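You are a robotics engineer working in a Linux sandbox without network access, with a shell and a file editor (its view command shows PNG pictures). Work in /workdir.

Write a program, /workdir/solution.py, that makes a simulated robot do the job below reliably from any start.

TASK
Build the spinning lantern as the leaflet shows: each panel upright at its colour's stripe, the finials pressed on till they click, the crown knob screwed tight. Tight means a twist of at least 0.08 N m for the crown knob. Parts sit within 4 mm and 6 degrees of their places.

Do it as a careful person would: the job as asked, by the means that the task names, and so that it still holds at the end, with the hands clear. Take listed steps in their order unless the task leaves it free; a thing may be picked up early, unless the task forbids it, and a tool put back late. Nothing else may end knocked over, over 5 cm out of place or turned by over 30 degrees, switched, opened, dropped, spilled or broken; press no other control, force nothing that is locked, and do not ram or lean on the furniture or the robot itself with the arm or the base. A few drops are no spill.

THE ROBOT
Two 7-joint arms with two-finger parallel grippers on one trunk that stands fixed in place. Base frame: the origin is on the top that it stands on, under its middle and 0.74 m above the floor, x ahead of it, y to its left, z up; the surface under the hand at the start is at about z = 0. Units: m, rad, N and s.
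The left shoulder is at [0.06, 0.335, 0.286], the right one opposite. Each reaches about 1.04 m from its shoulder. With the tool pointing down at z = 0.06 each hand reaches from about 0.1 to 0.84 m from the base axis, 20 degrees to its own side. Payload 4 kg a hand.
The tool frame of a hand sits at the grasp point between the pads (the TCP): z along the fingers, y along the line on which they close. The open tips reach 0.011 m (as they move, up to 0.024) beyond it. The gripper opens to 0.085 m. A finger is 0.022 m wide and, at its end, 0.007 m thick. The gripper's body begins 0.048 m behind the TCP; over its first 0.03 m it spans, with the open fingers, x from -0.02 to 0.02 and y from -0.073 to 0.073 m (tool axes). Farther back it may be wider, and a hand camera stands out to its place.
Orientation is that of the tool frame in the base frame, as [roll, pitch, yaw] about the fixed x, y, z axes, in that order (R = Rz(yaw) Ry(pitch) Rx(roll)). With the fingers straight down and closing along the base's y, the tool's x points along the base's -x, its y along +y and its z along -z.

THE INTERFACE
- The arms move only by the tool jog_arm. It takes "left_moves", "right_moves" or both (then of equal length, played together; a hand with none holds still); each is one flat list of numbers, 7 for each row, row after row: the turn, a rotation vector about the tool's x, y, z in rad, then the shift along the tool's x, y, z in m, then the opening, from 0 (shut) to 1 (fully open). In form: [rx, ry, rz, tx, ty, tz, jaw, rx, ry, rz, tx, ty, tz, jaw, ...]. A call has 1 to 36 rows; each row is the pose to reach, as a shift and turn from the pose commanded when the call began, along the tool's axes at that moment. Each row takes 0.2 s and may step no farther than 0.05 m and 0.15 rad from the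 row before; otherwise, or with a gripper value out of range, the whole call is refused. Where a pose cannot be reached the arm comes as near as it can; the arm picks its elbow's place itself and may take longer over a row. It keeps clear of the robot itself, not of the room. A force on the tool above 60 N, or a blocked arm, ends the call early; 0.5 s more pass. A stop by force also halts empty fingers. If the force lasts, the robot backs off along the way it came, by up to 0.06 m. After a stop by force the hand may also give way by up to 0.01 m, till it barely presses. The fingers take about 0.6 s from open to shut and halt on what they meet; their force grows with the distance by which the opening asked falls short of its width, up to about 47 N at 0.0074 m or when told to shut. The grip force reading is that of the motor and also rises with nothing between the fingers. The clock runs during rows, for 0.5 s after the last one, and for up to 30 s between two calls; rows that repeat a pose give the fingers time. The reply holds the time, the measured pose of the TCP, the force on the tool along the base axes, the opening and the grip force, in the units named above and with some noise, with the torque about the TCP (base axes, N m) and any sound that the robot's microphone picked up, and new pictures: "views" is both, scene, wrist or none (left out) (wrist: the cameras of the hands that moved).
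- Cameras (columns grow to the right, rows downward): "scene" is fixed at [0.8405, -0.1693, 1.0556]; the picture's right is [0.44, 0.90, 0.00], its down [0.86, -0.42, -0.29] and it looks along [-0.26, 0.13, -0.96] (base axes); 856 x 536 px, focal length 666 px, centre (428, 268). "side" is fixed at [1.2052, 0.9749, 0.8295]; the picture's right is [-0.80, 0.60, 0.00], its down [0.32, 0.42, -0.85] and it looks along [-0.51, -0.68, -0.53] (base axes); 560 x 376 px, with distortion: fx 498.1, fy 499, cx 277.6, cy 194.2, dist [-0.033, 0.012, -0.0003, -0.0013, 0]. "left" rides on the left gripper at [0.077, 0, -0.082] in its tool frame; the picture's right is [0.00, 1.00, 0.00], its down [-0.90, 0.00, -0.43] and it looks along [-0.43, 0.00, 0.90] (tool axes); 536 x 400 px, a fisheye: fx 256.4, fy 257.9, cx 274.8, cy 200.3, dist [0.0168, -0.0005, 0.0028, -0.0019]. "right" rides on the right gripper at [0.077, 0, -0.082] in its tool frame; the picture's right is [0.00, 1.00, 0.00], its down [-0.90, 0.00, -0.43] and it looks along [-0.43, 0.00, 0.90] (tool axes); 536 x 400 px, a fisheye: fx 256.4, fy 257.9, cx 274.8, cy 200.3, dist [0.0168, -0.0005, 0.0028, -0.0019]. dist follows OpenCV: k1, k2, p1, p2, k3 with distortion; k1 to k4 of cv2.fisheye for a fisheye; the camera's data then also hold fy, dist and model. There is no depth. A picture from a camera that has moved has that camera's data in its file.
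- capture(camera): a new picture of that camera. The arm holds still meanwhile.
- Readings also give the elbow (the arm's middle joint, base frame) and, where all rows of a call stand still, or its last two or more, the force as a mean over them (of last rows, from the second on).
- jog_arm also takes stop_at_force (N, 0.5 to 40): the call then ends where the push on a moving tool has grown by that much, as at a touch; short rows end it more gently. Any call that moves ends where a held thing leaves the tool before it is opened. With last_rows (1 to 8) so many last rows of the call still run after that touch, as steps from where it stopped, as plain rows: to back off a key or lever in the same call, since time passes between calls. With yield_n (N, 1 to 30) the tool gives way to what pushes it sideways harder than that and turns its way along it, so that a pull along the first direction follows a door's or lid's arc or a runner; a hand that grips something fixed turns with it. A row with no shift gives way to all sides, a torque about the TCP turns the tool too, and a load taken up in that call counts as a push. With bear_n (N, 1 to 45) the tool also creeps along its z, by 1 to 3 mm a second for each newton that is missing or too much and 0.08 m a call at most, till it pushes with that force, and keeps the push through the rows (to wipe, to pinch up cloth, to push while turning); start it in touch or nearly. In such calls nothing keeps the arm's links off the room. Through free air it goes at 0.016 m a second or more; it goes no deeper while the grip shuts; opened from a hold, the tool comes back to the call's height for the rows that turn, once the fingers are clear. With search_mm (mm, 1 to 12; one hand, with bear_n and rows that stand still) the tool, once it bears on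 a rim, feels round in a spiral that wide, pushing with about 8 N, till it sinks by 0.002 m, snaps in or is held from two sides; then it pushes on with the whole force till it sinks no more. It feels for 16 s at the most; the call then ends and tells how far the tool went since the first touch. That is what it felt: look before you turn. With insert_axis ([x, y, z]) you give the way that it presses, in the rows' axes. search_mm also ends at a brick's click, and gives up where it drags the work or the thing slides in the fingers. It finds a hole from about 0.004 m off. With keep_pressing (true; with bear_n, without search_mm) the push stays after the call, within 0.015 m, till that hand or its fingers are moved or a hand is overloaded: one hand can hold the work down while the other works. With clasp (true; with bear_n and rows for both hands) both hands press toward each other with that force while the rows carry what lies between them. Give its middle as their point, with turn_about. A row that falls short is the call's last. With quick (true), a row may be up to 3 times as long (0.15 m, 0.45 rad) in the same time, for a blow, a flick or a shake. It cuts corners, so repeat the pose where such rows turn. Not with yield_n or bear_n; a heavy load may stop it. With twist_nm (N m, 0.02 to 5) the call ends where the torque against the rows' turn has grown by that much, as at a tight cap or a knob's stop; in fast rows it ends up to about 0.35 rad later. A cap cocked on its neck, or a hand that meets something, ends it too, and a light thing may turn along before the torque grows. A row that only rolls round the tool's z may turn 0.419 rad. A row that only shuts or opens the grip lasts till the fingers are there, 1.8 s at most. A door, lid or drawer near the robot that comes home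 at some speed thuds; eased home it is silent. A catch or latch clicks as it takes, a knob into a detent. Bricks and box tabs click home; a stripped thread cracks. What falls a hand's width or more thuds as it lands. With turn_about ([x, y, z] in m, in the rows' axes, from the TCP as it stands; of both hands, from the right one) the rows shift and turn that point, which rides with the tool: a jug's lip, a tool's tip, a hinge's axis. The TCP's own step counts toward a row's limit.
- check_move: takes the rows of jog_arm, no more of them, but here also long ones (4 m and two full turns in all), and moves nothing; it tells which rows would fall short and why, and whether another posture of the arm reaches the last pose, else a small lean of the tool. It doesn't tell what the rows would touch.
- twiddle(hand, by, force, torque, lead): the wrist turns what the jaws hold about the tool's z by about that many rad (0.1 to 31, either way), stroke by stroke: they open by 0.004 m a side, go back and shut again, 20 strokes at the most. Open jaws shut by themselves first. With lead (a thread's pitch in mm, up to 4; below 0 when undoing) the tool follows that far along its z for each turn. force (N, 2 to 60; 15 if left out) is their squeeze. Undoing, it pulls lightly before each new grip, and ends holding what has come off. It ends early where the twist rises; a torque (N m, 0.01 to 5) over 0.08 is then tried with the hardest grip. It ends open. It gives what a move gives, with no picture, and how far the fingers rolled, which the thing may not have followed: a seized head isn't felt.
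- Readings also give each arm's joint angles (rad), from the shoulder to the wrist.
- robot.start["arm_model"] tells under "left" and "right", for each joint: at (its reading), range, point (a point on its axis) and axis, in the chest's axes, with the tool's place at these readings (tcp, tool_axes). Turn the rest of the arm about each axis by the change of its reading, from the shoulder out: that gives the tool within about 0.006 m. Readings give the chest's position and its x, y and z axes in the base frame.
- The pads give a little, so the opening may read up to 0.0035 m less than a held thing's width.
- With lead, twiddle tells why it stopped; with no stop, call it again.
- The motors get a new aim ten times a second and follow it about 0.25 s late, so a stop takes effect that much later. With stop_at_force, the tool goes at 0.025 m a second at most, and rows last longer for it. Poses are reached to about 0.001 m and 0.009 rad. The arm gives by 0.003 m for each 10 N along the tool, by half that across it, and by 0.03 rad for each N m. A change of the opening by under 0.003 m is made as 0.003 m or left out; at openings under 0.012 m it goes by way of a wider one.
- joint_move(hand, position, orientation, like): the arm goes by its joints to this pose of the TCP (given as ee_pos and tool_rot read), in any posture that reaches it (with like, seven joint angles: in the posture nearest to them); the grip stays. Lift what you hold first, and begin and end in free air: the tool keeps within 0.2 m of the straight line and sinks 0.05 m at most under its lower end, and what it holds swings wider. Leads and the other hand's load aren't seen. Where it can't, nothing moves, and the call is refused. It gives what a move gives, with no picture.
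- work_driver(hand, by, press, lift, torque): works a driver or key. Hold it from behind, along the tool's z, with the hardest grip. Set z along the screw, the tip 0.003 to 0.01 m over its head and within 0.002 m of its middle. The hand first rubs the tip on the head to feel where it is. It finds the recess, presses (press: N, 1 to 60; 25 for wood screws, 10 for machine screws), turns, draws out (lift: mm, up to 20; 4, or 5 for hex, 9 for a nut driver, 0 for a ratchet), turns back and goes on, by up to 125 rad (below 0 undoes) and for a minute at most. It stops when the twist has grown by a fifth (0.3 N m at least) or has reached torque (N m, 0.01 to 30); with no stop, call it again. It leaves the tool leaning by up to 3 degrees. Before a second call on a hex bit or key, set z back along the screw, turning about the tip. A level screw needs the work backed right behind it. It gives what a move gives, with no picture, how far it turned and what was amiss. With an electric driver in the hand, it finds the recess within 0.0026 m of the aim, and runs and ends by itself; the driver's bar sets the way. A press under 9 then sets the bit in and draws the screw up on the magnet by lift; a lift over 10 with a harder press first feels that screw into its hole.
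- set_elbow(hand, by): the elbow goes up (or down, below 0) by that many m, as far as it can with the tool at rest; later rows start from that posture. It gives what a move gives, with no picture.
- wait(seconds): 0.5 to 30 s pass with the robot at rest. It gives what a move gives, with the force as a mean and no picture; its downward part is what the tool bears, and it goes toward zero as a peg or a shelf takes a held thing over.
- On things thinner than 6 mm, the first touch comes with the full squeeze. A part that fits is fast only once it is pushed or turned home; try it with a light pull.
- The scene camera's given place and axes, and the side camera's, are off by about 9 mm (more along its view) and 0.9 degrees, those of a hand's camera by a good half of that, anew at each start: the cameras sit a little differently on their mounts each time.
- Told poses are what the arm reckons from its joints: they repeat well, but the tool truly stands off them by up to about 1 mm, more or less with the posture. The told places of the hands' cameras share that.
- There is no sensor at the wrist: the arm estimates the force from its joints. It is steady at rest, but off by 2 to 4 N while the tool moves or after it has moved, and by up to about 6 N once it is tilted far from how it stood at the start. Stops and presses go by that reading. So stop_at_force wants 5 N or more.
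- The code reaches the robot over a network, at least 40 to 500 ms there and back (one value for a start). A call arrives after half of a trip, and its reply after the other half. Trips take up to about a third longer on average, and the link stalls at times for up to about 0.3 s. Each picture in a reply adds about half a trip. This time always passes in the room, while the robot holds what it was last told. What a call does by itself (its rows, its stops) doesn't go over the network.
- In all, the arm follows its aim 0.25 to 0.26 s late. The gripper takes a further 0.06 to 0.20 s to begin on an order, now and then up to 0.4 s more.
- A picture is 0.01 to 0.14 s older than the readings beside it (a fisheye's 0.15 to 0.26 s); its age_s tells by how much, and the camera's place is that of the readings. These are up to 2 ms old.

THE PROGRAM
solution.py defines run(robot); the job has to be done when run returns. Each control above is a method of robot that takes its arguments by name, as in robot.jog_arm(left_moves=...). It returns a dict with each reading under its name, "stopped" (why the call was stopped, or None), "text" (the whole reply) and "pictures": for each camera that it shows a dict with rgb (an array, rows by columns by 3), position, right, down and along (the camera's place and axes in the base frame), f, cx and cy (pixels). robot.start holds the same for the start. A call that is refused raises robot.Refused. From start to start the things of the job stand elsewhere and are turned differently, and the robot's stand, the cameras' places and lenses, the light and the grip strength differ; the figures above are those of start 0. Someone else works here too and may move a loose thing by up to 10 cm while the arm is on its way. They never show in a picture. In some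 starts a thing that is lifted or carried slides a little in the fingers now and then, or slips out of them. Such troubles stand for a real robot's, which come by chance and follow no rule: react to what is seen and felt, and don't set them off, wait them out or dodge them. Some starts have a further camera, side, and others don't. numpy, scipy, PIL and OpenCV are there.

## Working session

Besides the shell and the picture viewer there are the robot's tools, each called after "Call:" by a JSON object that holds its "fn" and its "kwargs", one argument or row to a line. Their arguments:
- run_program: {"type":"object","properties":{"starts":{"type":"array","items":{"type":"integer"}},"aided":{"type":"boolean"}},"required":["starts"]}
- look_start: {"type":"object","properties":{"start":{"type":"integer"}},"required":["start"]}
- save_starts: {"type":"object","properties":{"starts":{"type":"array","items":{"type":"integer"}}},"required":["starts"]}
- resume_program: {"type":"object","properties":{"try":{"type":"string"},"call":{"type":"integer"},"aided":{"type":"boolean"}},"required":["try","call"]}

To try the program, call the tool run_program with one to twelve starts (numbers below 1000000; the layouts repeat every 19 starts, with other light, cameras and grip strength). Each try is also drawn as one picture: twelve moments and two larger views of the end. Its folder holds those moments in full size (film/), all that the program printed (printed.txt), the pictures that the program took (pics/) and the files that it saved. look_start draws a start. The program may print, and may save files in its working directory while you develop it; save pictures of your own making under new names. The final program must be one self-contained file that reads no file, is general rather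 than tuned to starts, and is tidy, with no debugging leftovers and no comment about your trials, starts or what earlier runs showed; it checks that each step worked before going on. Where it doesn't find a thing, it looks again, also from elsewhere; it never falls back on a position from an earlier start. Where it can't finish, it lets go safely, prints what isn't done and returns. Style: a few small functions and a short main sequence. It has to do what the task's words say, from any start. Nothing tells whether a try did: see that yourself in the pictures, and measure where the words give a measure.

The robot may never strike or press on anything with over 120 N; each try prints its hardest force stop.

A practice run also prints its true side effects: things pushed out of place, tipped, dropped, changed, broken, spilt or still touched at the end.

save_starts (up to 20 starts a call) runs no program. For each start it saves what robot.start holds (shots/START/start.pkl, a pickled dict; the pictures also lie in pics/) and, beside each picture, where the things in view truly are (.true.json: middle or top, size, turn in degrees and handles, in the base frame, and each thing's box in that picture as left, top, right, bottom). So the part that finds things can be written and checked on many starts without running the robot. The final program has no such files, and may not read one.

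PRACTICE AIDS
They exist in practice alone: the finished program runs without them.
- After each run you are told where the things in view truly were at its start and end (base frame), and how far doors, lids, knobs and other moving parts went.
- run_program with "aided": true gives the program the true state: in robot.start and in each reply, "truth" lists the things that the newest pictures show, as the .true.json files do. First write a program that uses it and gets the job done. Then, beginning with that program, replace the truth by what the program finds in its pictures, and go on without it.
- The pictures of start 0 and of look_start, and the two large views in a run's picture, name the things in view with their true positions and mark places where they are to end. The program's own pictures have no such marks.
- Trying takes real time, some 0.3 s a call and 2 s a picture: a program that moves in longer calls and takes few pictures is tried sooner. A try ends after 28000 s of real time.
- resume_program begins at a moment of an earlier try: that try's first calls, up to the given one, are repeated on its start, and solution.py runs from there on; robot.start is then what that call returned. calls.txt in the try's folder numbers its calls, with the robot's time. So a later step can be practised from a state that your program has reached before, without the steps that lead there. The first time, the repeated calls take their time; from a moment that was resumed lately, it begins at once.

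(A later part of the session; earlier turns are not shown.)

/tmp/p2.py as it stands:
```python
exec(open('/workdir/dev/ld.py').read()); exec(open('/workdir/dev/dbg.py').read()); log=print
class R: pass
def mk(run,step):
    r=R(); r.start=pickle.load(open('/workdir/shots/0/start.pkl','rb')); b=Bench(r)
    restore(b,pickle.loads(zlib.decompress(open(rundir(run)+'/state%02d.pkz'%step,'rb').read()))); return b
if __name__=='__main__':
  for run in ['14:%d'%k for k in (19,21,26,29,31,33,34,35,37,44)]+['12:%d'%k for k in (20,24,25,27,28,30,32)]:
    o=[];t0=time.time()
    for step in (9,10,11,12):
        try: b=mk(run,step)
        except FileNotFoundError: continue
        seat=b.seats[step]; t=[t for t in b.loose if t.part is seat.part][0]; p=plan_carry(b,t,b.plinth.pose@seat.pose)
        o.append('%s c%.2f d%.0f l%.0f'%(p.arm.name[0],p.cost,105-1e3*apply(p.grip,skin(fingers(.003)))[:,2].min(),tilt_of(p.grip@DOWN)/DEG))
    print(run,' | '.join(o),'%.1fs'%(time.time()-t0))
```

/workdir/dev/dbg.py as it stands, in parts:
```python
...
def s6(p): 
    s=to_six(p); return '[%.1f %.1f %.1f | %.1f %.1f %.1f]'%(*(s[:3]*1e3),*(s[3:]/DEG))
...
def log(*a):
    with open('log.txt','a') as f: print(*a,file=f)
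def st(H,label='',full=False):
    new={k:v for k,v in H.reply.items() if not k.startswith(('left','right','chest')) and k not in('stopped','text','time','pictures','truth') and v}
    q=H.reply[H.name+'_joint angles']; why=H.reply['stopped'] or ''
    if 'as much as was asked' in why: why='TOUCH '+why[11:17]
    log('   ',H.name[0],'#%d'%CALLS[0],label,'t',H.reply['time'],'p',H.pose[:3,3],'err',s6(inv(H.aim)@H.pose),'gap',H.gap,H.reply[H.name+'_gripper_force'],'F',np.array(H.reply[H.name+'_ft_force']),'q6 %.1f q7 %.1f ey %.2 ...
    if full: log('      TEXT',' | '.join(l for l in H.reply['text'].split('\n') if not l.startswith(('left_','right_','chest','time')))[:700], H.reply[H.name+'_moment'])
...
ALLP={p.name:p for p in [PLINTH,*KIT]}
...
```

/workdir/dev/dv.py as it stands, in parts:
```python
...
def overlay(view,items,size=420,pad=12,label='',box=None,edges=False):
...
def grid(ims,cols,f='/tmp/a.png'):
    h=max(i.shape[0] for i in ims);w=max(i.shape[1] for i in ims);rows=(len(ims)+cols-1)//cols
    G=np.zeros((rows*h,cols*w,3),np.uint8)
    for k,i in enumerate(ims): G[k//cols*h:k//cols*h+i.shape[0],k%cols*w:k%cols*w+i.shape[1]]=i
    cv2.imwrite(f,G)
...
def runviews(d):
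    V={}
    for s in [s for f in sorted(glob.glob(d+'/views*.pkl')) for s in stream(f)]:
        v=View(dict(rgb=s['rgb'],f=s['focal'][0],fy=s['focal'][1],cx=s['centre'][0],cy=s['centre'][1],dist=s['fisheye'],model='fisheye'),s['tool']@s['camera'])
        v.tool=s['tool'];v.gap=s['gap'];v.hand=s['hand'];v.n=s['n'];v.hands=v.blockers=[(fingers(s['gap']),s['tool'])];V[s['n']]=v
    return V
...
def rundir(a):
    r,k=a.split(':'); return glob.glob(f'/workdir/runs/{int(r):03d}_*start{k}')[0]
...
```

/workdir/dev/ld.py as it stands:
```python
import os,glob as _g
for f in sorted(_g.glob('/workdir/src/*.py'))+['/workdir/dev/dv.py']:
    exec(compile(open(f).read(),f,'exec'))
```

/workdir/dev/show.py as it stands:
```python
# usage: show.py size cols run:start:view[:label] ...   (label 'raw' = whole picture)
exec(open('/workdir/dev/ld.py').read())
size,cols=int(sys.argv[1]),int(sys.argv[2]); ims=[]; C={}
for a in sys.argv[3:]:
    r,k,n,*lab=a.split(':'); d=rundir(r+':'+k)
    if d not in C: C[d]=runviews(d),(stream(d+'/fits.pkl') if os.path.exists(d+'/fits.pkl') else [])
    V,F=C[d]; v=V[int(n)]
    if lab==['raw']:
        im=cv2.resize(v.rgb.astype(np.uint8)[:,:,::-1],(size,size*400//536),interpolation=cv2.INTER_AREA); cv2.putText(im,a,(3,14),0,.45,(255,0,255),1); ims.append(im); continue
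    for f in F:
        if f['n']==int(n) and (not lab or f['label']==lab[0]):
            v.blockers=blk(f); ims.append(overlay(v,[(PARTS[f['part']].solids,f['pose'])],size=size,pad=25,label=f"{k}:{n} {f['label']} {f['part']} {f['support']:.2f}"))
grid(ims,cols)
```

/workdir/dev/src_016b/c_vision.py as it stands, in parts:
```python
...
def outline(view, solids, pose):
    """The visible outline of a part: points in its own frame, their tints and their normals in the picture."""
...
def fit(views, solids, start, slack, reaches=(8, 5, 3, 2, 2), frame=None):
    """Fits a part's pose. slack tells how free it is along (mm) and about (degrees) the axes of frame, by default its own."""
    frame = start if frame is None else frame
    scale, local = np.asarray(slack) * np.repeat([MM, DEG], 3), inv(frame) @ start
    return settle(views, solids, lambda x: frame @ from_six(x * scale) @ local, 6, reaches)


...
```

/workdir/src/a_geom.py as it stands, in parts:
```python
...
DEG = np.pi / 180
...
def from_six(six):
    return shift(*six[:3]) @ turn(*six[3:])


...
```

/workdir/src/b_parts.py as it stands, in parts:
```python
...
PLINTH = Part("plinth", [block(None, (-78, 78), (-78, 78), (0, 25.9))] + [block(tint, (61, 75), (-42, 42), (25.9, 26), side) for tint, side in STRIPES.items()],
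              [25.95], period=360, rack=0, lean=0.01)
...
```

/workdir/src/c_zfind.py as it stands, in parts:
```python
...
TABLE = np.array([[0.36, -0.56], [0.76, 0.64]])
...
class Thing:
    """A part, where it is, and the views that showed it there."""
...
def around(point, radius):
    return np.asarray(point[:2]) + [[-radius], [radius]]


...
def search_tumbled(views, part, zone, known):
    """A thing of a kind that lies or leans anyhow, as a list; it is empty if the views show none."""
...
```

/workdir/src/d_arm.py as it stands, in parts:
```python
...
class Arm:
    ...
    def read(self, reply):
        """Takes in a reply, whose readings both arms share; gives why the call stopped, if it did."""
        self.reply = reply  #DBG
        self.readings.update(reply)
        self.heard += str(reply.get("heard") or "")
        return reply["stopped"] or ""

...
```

```bash
cd /workdir
cat dev/seg.sh; dev/seg.sh 17:0 10 170 60 | sed -n '14,48p'
```

```text
#!/bin/bash
# usage: seg.sh run:start STEP [width] [maxlines]  (log of that step)
d=$(ls -d /workdir/runs/$(printf %03d $((10#${1%%:*})))_*start${1##*:})
awk -v s=$2 '/^STEP /{p=($2==s)} p' $d/log.txt | grep -v '^  view' | sed -e 's/^ *//' -e "s/{'stop_at_force': \([0-9]*\)}/s\1/" -e 's/ t [0-9.]* p / /' -e 's/ q6 \([-0-9.]*\) q7 \([-0-9.]*\) ey [-0-9.]* sw \([-0-9.]*\) tw [-0-9.]*/ q \1 \2 \3/' -e 's/err \[[^|]*| [^]]*\] //' | cut -c1-${3:-160} | head -${4:-60}
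r #246 play2  [ 0.5706 -0.2055  0.1987] gap 0.0501 0.0 F [ 1.9  0.6 -0.3] q 1.2 -1.0 0.09  {'stops so far': '3, the hardest at 69 N'}
r #247 play10  [ 0.5104 -0.2558  0.2099] gap 0.0501 0.0 F [ 1.7  1.4 -0.1] q 1.1 -0.2 -0.03  {'stops so far': '3, the hardest at 69 N'}
r #249 play6  [ 0.5104 -0.155   0.2101] gap 0.0501 0.0 F [ 0.1  0.  -1. ] q 1.1 -0.4 -0.05  {'stops so far': '3, the hardest at 69 N'}
r #251 play6  [ 0.5908 -0.2062  0.2094] gap 0.0501 0.2 F [-0.2  1.3  0. ] q 1.2 -0.2 -0.04  {'stops so far': '3, the hardest at 69 N'}
tumbled? green panel [547.2 -226.5 27.7 | 23.6 87.3 13.7] 0.89 0.75/496
found green panel [547.2 -226.5 27.7 | 23.6 87.3 13.7] 0
PICK green panel right cost 3.07 grip [-7.4 30.0 82.5 | 107.3 -33.8 107.3] open 47 own 2.3 hold [0.0 48.4 82.5 | 69.3 -69.3 69.3] at [547.2 -226.5 29.4 | 23.6 87.3 13.7] 
r #253 play8  [ 0.6321 -0.2115  0.0929] gap 0.0468 0.0 F [ 1.6  2.  -1.1] q 1.2 -0.5 0.04  {'stops so far': '3, the hardest at 69 N'}
fit sight green panel v77 sup 0.82/249 d [0.0 -0.1 0.4 | 0.0 0.0 -0.0] at [547.6 -226.6 29.4 | 23.5 87.3 13.7]
fit both green panel v77 sup 0.77/747 d [0.3 -0.2 0.1 | 0.1 0.2 0.0] at [547.3 -226.5 29.1 | 23.6 87.5 13.7]
r #255 play2  [ 0.6331 -0.2019  0.0958] gap 0.0468 0.1 F [ 1.  -0.6 -0.6] q 1.2 -0.5 0.04  {'stops so far': '3, the hardest at 69 N'}
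r #256 play10 s8 [ 0.6321 -0.2098  0.0556] gap 0.0468 0.1 F [0.1 0.3 1.2] q 1.1 -0.5 0.04 TOUCH row 10 {'stops so far': '3, the hardest at 69 N', 'stopped in row 10 (righ
! grab failed
r #257 play1  [ 0.6325 -0.2098  0.0564] gap 0.0468 0.1 F [-0.1  0.2  1.3] q 1.1 -0.5 0.04  {'stops so far': '3, the hardest at 69 N'}
r #258 play4  [ 0.6327 -0.2011  0.0977] gap 0.0468 0.2 F [ 1.4  2.  -2.7] q 1.2 -0.5 0.04  {'stops so far': '3, the hardest at 69 N'}
PICK green panel right cost 3.43 grip [-11.4 51.1 82.5 | 98.9 -44.0 98.9] open 22 own 2.2 hold [0.0 59.4 82.5 | 69.3 -69.3 69.3] at [547.3 -226.5 29.9 | 23.6 87.5 13.7] g
r #259 play5  [ 0.6347 -0.1945  0.1046] gap 0.0228 0.0 F [0.6 1.1 0.1] q 1.4 -0.6 0.12  {'stops so far': '3, the hardest at 69 N'}
fit sight green panel v78 sup 0.71/187 d [-3.1 -8.0 -3.2 | -3.8 1.1 -0.4] at [543.1 -234.7 29.4 | 20.3 88.0 16.5]
fit both green panel v78 sup 0.25/788 d [-3.2 -8.8 -2.9 | -4.9 1.1 -0.9] at [543.4 -235.5 29.2 | 18.9 87.9 16.9]
r #261 play2  [ 0.6282 -0.1816  0.0921] gap 0.0228 0.1 F [-0.1  1.8  0. ] q 1.3 -0.6 0.12  {'stops so far': '3, the hardest at 69 N'}
r #262 play8 s8 [ 0.6279 -0.1966  0.061 ] gap 0.0228 0.1 F [0.9 1.7 4.4] q 1.2 -0.6 0.12  {'stops so far': '3, the hardest at 69 N'}
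r #264 play1  [ 0.628  -0.1976  0.0656] gap 0.0135 47.1 F [-2.5  1.8  9.5] q 1.3 -0.6 0.13  {'stops so far': '3, the hardest at 69 N'}
r #266 play29  [ 0.6275 -0.1963  0.1698] gap 0.0027 41.3 F [-0.1  1.  -1.8] q 1.4 -0.5 0.11  {'stops so far': '3, the hardest at 69 N'}
r #267 play12  [ 0.5554 -0.1824  0.1843] gap 0.0027 41.9 F [-0.1 -0.2 -1.1] q 0.8 0.6 -0.16  {'stops so far': '3, the hardest at 69 N'}
r #268 play10  [ 0.5197 -0.176   0.25  ] gap 0.0027 41.4 F [-1.3  0.2 -0.3] q 1.1 1.2 -0.34  {'stops so far': '3, the hardest at 69 N'}
r #269 ELBOW -0.34 -> -0.24 [ 0.5194 -0.176   0.2496] gap 0.0027 41.5 F [-0.9 -1.   1.1] q 1.1 1.3 -0.24  {'stops so far': '3, the hardest at 69 N'}
l #270 play14  [0.5281 0.0283 0.2307] gap 0.0303 0.1 F [ 0.1 -1.7 -2. ] q 1.1 0.7 0.08  {'stops so far': '3, the hardest at 69 N'}
l #271 play9  [ 0.401  -0.0231  0.2553] gap 0.0303 0.0 F [ 2.5 -3.9 -1.3] q 0.6 1.3 0.13  {'stops so far': '3, the hardest at 69 N'}
fit shown green panel v81 sup 0.84/254 d [0.1 9.1 2.7 | 0.8 -0.3 -0.1] at [519.1 -240.1 176.2 | 0.5 110.8 141.5]
fit shown green panel v82 sup 0.84/254 d [0.1 9.1 2.7 | 0.8 -0.3 -0.1] at [519.1 -240.1 176.2 | 0.5 110.8 141.5]
in hand change [3.4 0.3 -7.9 | -0.1 -0.8 0.3]
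HANDOVER to left cost 0.22 grip [-0.0 -21.0 85.4 | -127.3 127.3 0.0] hand [519.7 -152.1 176.3 | -59.3 -58.8 -75.6]
l #274 play11  [ 0.4336 -0.0271  0.2441] gap 0.0192 0.1 F [ 1.6 -2.5 -1.1] q 1.1 0.3 0.06  {'stops so far': '3, the hardest at 69 N'}
l #275 play11  [ 0.4682 -0.0305  0.2328] gap 0.0192 0.1 F [ 2.3 -0.3  1.3] q 1.4 -0.5 -0.04  {'stops so far': '3, the hardest at 69 N'}
l #276 play13  [ 0.5009 -0.0336  0.2224] gap 0.0192 0.0 F [ 2.6 -2.9 -0.5] q 1.6 -1.0 0.01  {'stops so far': '3, the hardest at 69 N'}
```

```bash
cd /workdir; sed -i "s/'pictures','truth')/'pictures','truth','stops so far')/" dev/dbg.py; sed -i "s/| sed -e 's\/^ \*\/\/'/| sed -e \"s\/'stops so far': '[^']*',* *\/\/\" -e 's\/{}\/\/' -e 's\/^ *\/\/'/" dev/seg.sh; dev/seg.sh 17:3 10 130 90 | sed -n '/found green/,$p' | grep -v tumbled | head -48; grep -n "view" runs/017_start3/log.txt | sed -n '44,62p' | tr '\n' ' '; grep -n "^STEP\|PICK green" runs/017_start3/log.txt | cut -c1-30 | tr '\n' ' '
```

```text
found green panel [470.5 -95.7 15.1 | -39.6 -87.6 -63.1] 0
PICK green panel left cost 5.88 grip [16.4 -0.0 17.3 | -56.6 -56.6 76.5] open 50 own 4.1 hold [-0.0 -0.0 -15.4 | 0.0 0.0 90.0] at 
l #207 play15  [ 0.4584 -0.0815  0.0751] gap 0.0499 0.0 F [-1.  -0.4 -1.3] q 1.3 -1.4 -0.30  
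l #208 ELBOW -0.30 -> -0.16 [ 0.4587 -0.0818  0.0757] gap 0.0499 0.0 F [-1.4  0.7 -0.7] q 1.3 -1.5 -0.16  
fit sight green panel v62 sup 0.81/193 d [-0.5 2.0 -0.7 | 0.3 -0.0 -0.1] at [472.7 -95.4 15.4 | -39.4 -87.8 -63.0]
fit both green panel v62 sup 0.63/445 d [-0.1 2.2 -0.7 | 0.3 -0.2 -0.1] at [472.7 -95.4 15.9 | -39.5 -88.0 -63.0]
l #210 play2  [ 0.4675 -0.0925  0.0763] gap 0.0499 0.1 F [ 0.2 -1.5 -2.9] q 1.4 -1.4 -0.16  
l #211 play10 s8 [ 0.4606 -0.082   0.031 ] gap 0.0499 0.0 F [-1.4  0.4 -1. ] q 1.3 -1.5 -0.17  
l #213 play1  [ 0.4618 -0.0866  0.0383] gap 0.0 32.9 F [-1.6 -0.3 -1.9] q 1.3 -1.5 -0.17 stopped in row 1 (left hand): the held th
l #215 play27  [ 0.461  -0.082   0.1413] gap 0.0 32.9 F [-0.6  0.1 -2. ] q 1.5 -1.4 -0.17  
! grab failed
l #216 play1  [ 0.461  -0.0822  0.1401] gap 0.0496 0.1 F [-2.2 -1.5 -0.8] q 1.5 -1.4 -0.16  
l #217 play2  [ 0.461  -0.0822  0.1402] gap 0.0496 0.0 F [-1.9 -1.3 -1. ] q 1.5 -1.4 -0.16  
PICK green panel left cost 5.72 grip [16.4 -0.0 17.3 | -56.6 -56.6 76.5] open 50 own 4.1 hold [-0.0 -0.0 -15.4 | 0.0 0.0 90.0] at 
l #218 play5  [ 0.4614 -0.0816  0.0759] gap 0.0496 0.1 F [-0.7  0.7 -2. ] q 1.4 -1.4 -0.17  
fit sight green panel v65 sup 0.42/191 d [-0.2 0.7 5.9 | 0.0 -0.0 -0.1] at [470.8 -89.7 15.4 | -39.4 -88.1 -63.0]
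! not sighted
l #220 play17  [0.338  0.3599 0.3603] gap 0.0496 0.1 F [ 0.5 -1.5 -1. ] q 1.5 0.0 0.08  
r #221 play10  [ 0.4693 -0.1026  0.2101] gap 0.0499 0.1 F [-0.9  1.3 -2.9] q 1.1 -0.5 -0.01  
r #223 play6  [ 0.4695 -0.0023  0.2096] gap 0.0499 0.1 F [ 0.9 -0.5 -0.4] q 1.2 -0.7 -0.02  
r #225 play5  [ 0.473  -0.0525  0.2102] gap 0.0499 0.1 F [ 0.7 -0.8 -1.4] q 1.1 -0.6 -0.02  
found green panel [463.8 -78.4 16.3 | -39.3 -88.0 -63.6] 0
PICK green panel left cost 5.84 grip [17.4 -0.0 6.7 | -50.5 -50.5 79.3] open 34 own 3.7 hold [-0.0 -0.0 -15.4 | 0.0 0.0 90.0] at [
r #227 play12  [ 0.3398 -0.36    0.3603] gap 0.0499 0.1 F [ 1.6  0.4 -2.5] q 1.5 0.1 -0.03  
l #228 play19  [ 0.4559 -0.0734  0.0746] gap 0.0346 0.0 F [ 0.8 -1.1 -3.1] q 1.6 -1.4 -0.30  
l #229 ELBOW -0.30 -> -0.16 [ 0.4556 -0.0735  0.0754] gap 0.0346 0.1 F [ 0.4 -0.5 -2.6] q 1.6 -1.5 -0.16  
fit sight green panel v69 sup 0.75/171 d [-0.5 1.5 -0.6 | 0.2 -0.2 0.0] at [465.5 -78.2 15.7 | -39.3 -88.2 -63.4]
fit both green panel v69 sup 0.61/569 d [-0.0 -0.2 0.0 | 0.1 -0.3 0.1] at [463.6 -78.5 15.7 | -39.5 -88.3 -63.4]
l #231 play2  [ 0.4666 -0.0897  0.0743] gap 0.0346 0.1 F [-0.9  0.  -2.2] q 1.7 -1.4 -0.15  
l #232 play10 s8 [ 0.4563 -0.0748  0.0323] gap 0.0346 0.1 F [-0.8 -0.3 -1.1] q 1.5 -1.5 -0.16  
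l #234 play1  [ 0.4565 -0.0745  0.0322] gap 0.0 29.0 F [-1.6 -0.5 -3.7] q 1.5 -1.5 -0.15  
l #236 play29  [ 0.4568 -0.0745  0.1424] gap 0.0 28.8 F [ 1.  -0.8 -1.7] q 1.7 -1.4 -0.15  
! grab failed
l #237 play1  [ 0.4567 -0.0744  0.142 ] gap 0.0339 0.1 F [ 1.  -0.7 -1.8] q 1.7 -1.4 -0.16  
l #238 play2  [ 0.4567 -0.0745  0.1421] gap 0.0339 0.2 F [ 0.7 -0.7 -1.8] q 1.7 -1.4 -0.16  
PICK green panel left cost 5.82 grip [17.4 -0.0 6.7 | -50.5 -50.5 79.3] open 34 own 3.7 hold [-0.0 -0.0 -15.4 | 0.0 0.0 90.0] at [
r #239 play4  [ 0.3397 -0.3602  0.3603] gap 0.0499 0.2 F [ 1.9 -0.2 -2.5] q 1.5 0.1 -0.03  
l #240 play5  [ 0.4567 -0.0742  0.077 ] gap 0.0339 0.0 F [-0.8 -1.3 -2.3] q 1.6 -1.4 -0.15  
fit sight green panel v72 sup 0.26/167 d [0.2 -0.6 -2.0 | -0.4 -0.1 0.0] at [463.9 -80.5 15.9 | -39.9 -88.2 -63.7]
! not sighted
l #242 play16  [0.3397 0.3604 0.3597] gap 0.0339 0.0 F [-0.9 -2.1 -1.8] q 1.5 0.1 0.04  
r #243 play13  [ 0.4701 -0.0852  0.209 ] gap 0.0499 0.0 F [ 0.1 -0.3 -2.2] q 1.1 -0.5 -0.01  
r #245 play6  [0.4701 0.0145 0.2098] gap 0.0499 0.1 F [ 0.3 -0.8 -3. ] q 1.2 -0.7 -0.02  
r #247 play5  [ 0.4696 -0.0359  0.2098] gap 0.0499 0.2 F [ 0.8  0.7 -3.5] q 1.1 -0.6 -0.02  
found green panel [447.7 -48.2 17.0 | -40.1 -87.9 -63.9] 0
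PICK green panel left cost 7.89 grip [17.6 -0.0 -4.7 | -42.9 -42.9 82.4] open 20 own 3.7 hold [-0.0 -0.0 -18.4 | 0.0 0.0 90.0] at 
r #249 play12  [ 0.3399 -0.3597  0.3605] gap 0.0499 0.0 F [-0.4  0.4 -1.7] q 1.5 0.1 -0.03  
l #250 play19  [ 0.4444 -0.0552  0.0771] gap 0.0198 0.1 F [-0.5 -1.  -3.6] q 1.8 -1.4 -0.13  
188:  view 44 left 190:  view 45 left 195:  view 46 left 196:  view 47 right 204:  view 48 right 206:  view 49 right 216:  view 50 right 217:  view 51 left 228:  view 52 left 230:  view 53 left 250:  view 54 right 262:  view 55 right 264:  view 56 right 266:  view 57 right 271:  view 58 right 273:  view 59 right 275:  view 60 right 277:  view 61 right 283:  view 62 left 87:STEP 9 blue panel call 66 w 158:STEP 5 post call 116 wall  243:STEP 10 green panel call 1 244:PICK green panel right cos 280:PICK green panel left cost 295:PICK green panel left cost 309:PICK green panel left cost 325:PICK green panel left cost 340:PICK green panel left cost 373:STEP 2 spindle call 273 wa 
```

```bash
cd /workdir; sed -n 280,345p runs/017_start3/log.txt | grep view | tr '\n' ' '; python3 dev/show.py 400 3 17:3:63:raw 17:3:64:raw 17:3:70:raw 17:3:71:raw 17:3:77:raw 17:3:78:raw;  dev/seg.sh 17:3 10 250 120 | tail -26 | cut -c1-250
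```

```text
  view 62 left   view 63 left   view 64 left   view 65 left   view 66 right   view 67 right   view 68 right   view 69 left   view 70 left   view 71 left   view 72 left   view 73 right   view 74 right   view 75 right   view 76 left l #250 play19  [ 0.4444 -0.0552  0.0771] gap 0.0198 0.1 F [-0.5 -1.  -3.6] q 1.8 -1.4 -0.13  
fit sight green panel v76 sup 0.73/158 d [-0.6 1.5 -0.5 | 0.3 0.1 -0.1] at [449.3 -48.1 15.5 | -39.8 -88.0 -63.7]
fit both green panel v76 sup 0.62/540 d [-0.0 -0.6 0.2 | 0.0 -0.2 0.2] at [447.1 -48.3 15.4 | -40.4 -87.9 -63.7]
l #252 play2  [ 0.459  -0.0749  0.07  ] gap 0.0198 0.0 F [-2.9  0.6 -1.7] q 1.9 -1.4 -0.11  
l #253 play10 s8 [ 0.4439 -0.0555  0.0328] gap 0.0198 0.1 F [-1.8 -1.7 -2.8] q 1.7 -1.5 -0.13  
l #255 play1  [ 0.4441 -0.0553  0.0346] gap 0.008 40.6 F [ 0.  -2.5  2. ] q 1.8 -1.5 -0.13  
l #257 play29  [ 0.4444 -0.0548  0.143 ] gap 0.0029 34.7 F [-2.6 -0.2 -3.6] q 1.9 -1.4 -0.14  
r #258 play4  [ 0.3398 -0.3599  0.3605] gap 0.0499 0.0 F [ 0.1  0.3 -2.3] q 1.5 0.1 -0.03  
l #259 play33  [ 0.5197 -0.072   0.2504] gap 0.0029 35.0 F [ 1.2 -0.6  1.2] q 0.9 -0.7 0.45  
l #260 ELBOW 0.45 -> 0.18 [ 0.5195 -0.0723  0.2502] gap 0.0029 35.1 F [ 0.2 -0.4 -0.1] q 1.1 -0.6 0.18  
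r #261 play10  [ 0.402  -0.2686  0.306 ] gap 0.0499 0.2 F [-0.1  0.1 -1.3] q 1.1 -0.3 -0.00  
fit shown green panel v79 sup 0.83/261 d [-0.6 2.3 -1.1 | 1.9 4.3 -0.2] at [520.2 -90.6 243.0 | -3.4 -138.2 109.9]
fit shown green panel v80 sup 0.83/261 d [-0.6 2.3 -1.1 | 1.9 4.3 -0.2] at [520.2 -90.6 243.0 | -3.4 -138.2 109.9]
in hand change [2.5 0.9 -1.0 | 4.3 -1.9 -0.3]
HANDOVER to right cost 0.66 grip [0.0 18.1 87.0 | -122.0 -122.0 -10.7] hand [513.9 -171.0 205.7 | 69.2 -72.4 64.1]
r #264 play21  [ 0.476  -0.2781  0.2342] gap 0.0189 0.1 F [-1.7  1.1 -2. ] q 1.8 -0.4 0.19 stopped in row 18 (right hand): the arm was blocked; the commanded pose is now the measured one {'stops so far': 1, 'stopped in row 18 (right hand)': 'the arm 
r #265 play2  [ 0.476  -0.278   0.2422] gap 0.0189 0.1 F [-1.   0.  -1.7] q 1.8 -0.4 0.19 stopped in row 2 (right hand): the arm was blocked; the commanded pose is now the measured one {'stops so far': 2, 'stopped in row 2 (right hand)': 'the arm was
r #266 play2  [ 0.4455 -0.2782  0.2418] gap 0.0189 0.0 F [ 0.  -1.3 -0.3] q 1.8 -0.4 0.19  {'stops so far': 2}
r #267 play9  [ 0.4484 -0.2752  0.2457] gap 0.0189 0.1 F [-0.9 -0.2 -0.9] q 1.8 -0.4 0.18 stopped in row 4 (right hand): the arm was blocked (forearm on something outside); the commanded pose is now the measured one {'stops so far': 3, 'stopped in ro
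r #268 play2  [ 0.4488 -0.2752  0.2648] gap 0.0189 0.2 F [-0.6 -0.7 -3. ] q 1.8 -0.4 0.18  {'stops so far': 3}
r #269 play2  [ 0.4254 -0.2748  0.2654] gap 0.0189 0.1 F [-1.2 -0.5 -1. ] q 1.8 -0.4 0.17 stopped in row 2 (right hand): the arm was blocked; the commanded pose is now the measured one {'stops so far': 4, 'stopped in row 2 (right hand)': 'the arm was
r #270 play9  [ 0.4331 -0.271   0.2634] gap 0.0189 0.0 F [0.2 0.3 0.1] q 1.8 -0.4 0.17 stopped in row 4 (right hand): the arm was blocked; the commanded pose is now the measured one {'stops so far': 5, 'stopped in row 4 (right hand)': 'the arm was bl
r #271 play2  [ 0.4333 -0.2711  0.2836] gap 0.0189 0.2 F [ 0.  -0.6 -1.4] q 1.9 -0.4 0.17  {'stops so far': 5}
r #272 play2  [ 0.4021 -0.2712  0.2839] gap 0.0189 0.1 F [-0.5 -0.1 -0.1] q 1.8 -0.3 0.16  {'stops so far': 5}
FAILED green panel Trouble("the right arm's way is blocked")
l #273 play1  [ 0.5196 -0.072   0.25  ] gap 0.04 0.1 F [ 1.8 -0.6 -0.8] q 1.1 -0.6 0.18  {'heard': 'thud', 'stops so far': 5}
```

View /tmp/a.png

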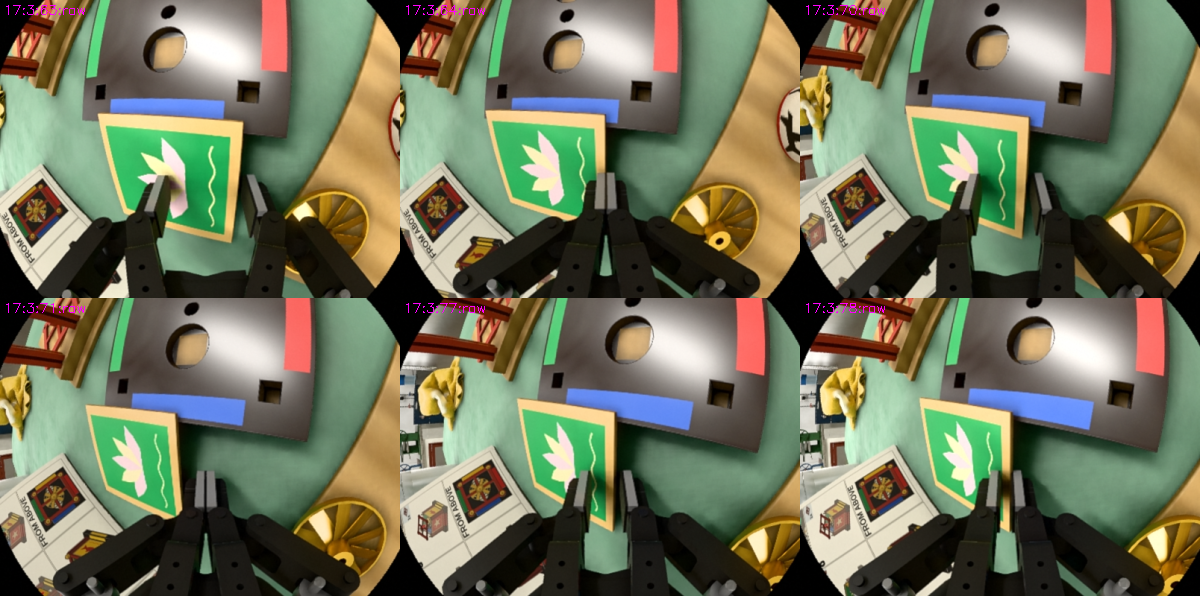

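```bash
cd /workdir; grep -B3 -A1 "TEXT\|force of\|above 60\|force limit" runs/017_start0/log.txt | head -0; grep -n "stopped in row" runs/017_start0/log.txt | grep -v TOUCH | cut -c1-330 | head -5; grep "PICK red" runs/016_start46/log.txt | head -1 | cut -c1-120; cat > /tmp/v1.py <<'E'
import re,sys
for r in sys.argv[1:]:
    L=open('/workdir/runs/%s/log.txt'%r).read().split('\n')
    for i,l in enumerate(L):
        if l.startswith('DROP'): print(r,l[:16],[int(x.split()[1]) for x in L[i:i+14] if x.startswith('  view')][:3])
E
python3 /tmp/v1.py 017_start0 017_start3 017_start7
```

```text
270:    l #188 play17 {'stop_at_force': 8} t 387.7 p [0.6422 0.1544 0.0675] err [0.0 0.0 0.0 | 0.0 -0.0 0.0] gap 0.03 0.0 F [ 3.6 -3.7  2.3] q6 1.2 q7 1.2 ey 0.46 sw 0.22 tw -1.2 stopped in row 3 (left hand): the force on the tool passed its limit at 63 N (the readings are from after the stop); the commanded pose is now the meas
309:    l #214 play7  t 443.0 p [0.6487 0.1386 0.0742] err [0.0 -0.0 0.0 | -0.0 0.0 -0.0] gap 0.0303 0.1 F [ 2.3 -1.  -2.3] q6 1.4 q7 -1.2 ey -0.01 sw -0.23 tw 1.2 stopped in row 7 (left hand): the force on the tool passed its limit at 67 N (the readings are from after the stop); the commanded pose is now the measured one {'stop
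313:    l #217 play5  t 446.7 p [0.6528 0.1365 0.0681] err [-0.0 0.0 0.0 | 0.0 -0.0 0.0] gap 0.03 0.0 F [2.8 0.  1.7] q6 1.3 q7 -1.3 ey -0.01 sw -0.22 tw 1.2 stopped in row 4 (left hand): the force on the tool passed its limit at 69 N (the readings are from after the stop); the commanded pose is now the measured one {'stops so f
PICK red panel right cost 0.55 grip [-0.0 -17.1 87.0 | 122.0 -122.0 10.7] at [651.6 -225.4 8.0 | 0.1 -1.6 -0.1] goal [45
017_start0 DROP blue panel  [20, 21, 22]
017_start0 DROP post [525.5 [40, 41, 42]
017_start0 DROP green panel [74, 75, 76]
017_start0 DROP spindle [56 [90, 91, 92]
017_start3 DROP blue panel  [20, 21, 22]
017_start3 DROP post [584.5 [40, 41, 42]
017_start3 DROP green panel [55, 56, 57]
017_start3 DROP spindle [50 [82, 83, 84]
017_start7 DROP blue panel  [20, 21, 22]
017_start7 DROP post [593.1 [40, 41, 42]
017_start7 DROP green panel [57, 58, 59]
017_start7 DROP spindle [51 [75, 76, 77]
```

```bash
cd /workdir; python3 dev/show.py 420 3 17:0:20:raw 17:0:22:raw 17:0:41:raw 17:0:91:raw 17:3:83:raw 17:7:76:raw
```

```text
(no output)
```

View /tmp/a.png

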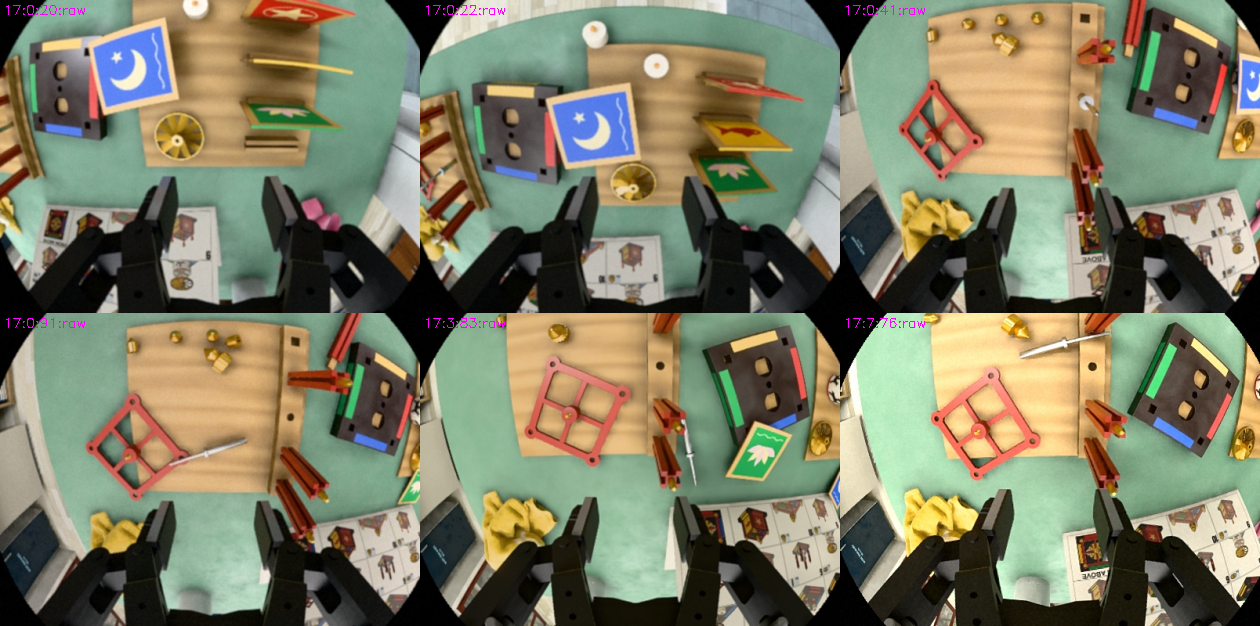

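```bash
cd /workdir; cat /tmp/t1.py | head -30; cat > dev/tset.py <<'E'
# test set for the tumbled finder: (label, part, views, known, zone)
exec(open('/tmp/p2.py').read().split("if __name__")[0])
import re
def p6(s): v=np.array([float(x) for x in s.replace('|',' ').split()]); return from_six(np.r_[v[:3]*1e-3,v[3:]*DEG])
def drops(run):
    d=rundir(run); L=open(d+'/log.txt').read().split('\n'); V=runviews(d); known=[]; out=[]; surveyed=False
    for i,l in enumerate(L):
        if l.startswith('STEP'): surveyed=True
        m=re.match(r'calibrated left \[(.*?)\]',l)
        if m: known.append(Thing(PLINTH,p6(m[1])))
        m=re.match(r'found (.*?) \[(.*?)\]',l)
        if m and not surveyed: known.append(Thing(ALLP[m[1]],p6(m[2])))
        m=re.match(r'PICK (.*?) (left|right) cost.* at \[(.*?)\] goal',l)
        if m:
            p=p6(m[3]); known=[t for t in known if not (t.part.name==m[1] and np.linalg.norm((t.pose-p)[:3,3])<.02)]
        m=re.match(r'DROP (.*?) \[(.*?)\]',l)
        if m:
            ns=[int(x.split()[1]) for x in L[i:i+16] if x.startswith('  view')][:NVIEW]; vs=[V[n] for n in ns]
            c=np.mean([v.tool[:3,3] for v in vs],0)+(.033,0,0)
            out.append(('%s %s'%(run,m[1]),ALLP[m[1]],vs,list(known),c))
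    return out
NVIEW=3
E
cat > /tmp/t2.py <<'E'
exec(open('/workdir/dev/tset.py').read())
log=lambda *a: None
ims=[]
for run in sys.argv[1:]:
  for label,part,vs,known,c in drops(run):
    t0=time.time(); T=search_tumbled(vs,part,around(c,.17).clip(*TABLE),known); dt=time.time()-t0
    if T:
        f=fit(vs,part.solids,T[0].pose,(.1,)*6,(2,)); print(label,s6(T[0].pose),'%.2f/%d'%(f.support,f.count),'%.1fs'%dt)
        ims.append(overlay(max(vs,key=lambda v:len(outline(v,part.solids,T[0].pose)[0])),[(part.solids,T[0].pose)],size=250,label=label))
    else: print(label,'none','%.1fs'%dt)
grid(ims,5)
E
python3 /tmp/t2.py 17:0 17:3 17:7
```

```text
exec(open('/workdir/dev/ld.py').read())
import time
ims=[];out={}
for run,step,name,ns,pt in [('12:22',9,'blue panel',(62,63,64),(.508,-.129)),('12:44',10,'green panel',(68,69,70),(.515,-.14)),('14:23',10,'green panel',(78,79,80),(.494,-.097)),('14:36',9,'blue panel',(63,64,65),(.477,-.325)),('16:46',12,'red panel',(76,77,78),(.52,-.016))]:
    V=runviews(rundir(run)); loose,built,d=state(run,step); part=PARTS[name]
    loose=[t for t in loose if t.part is not part]
    views=[V[n] for n in ns]; t0=time.time(); print(run)
    T=search_tumbled(views,part,around(A(*pt),0.15).clip(*TABLE),loose+built); print('  t %.1f'%(time.time()-t0))
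    for t in T:
        print('  middle',apply(t.pose,(0,0,part.size[2]/2))*1e3,'lowest %.1f'%(1e3*apply(t.pose,part.bulk.points)[:,2].min()),'normal tilt %.1f'%(np.arccos(abs(t.pose[2,0]))/DEG)); out[run]=t.pose
        ims+=[overlay(v,[(part.solids,t.pose)],size=200,pad=20,label=run) for v in views]
grid(ims,8); pickle.dump(out,open('/tmp/fallen.pkl','wb'))
17:0 blue panel none 7.2s
17:0 post none 4.6s
17:0 green panel [547.2 -226.5 27.7 | 23.6 87.3 13.7] 0.75/496 2.2s
17:0 spindle none 4.2s
17:3 blue panel none 5.5s
17:3 post [578.6 151.1 45.3 | -68.9 83.0 48.6] 0.92/218 1.5s
17:3 green panel [471.2 -96.4 16.5 | -39.5 -87.8 -63.5] 0.77/318 1.9s
17:3 spindle [376.5 106.6 10.7 | -85.9 53.9 -67.1] 0.57/233 4.0s
17:7 blue panel none 5.4s
17:7 post none 4.1s
17:7 green panel [479.4 -218.2 36.4 | 132.7 18.3 -93.8] 0.78/298 1.8s
17:7 spindle none 3.8s
```

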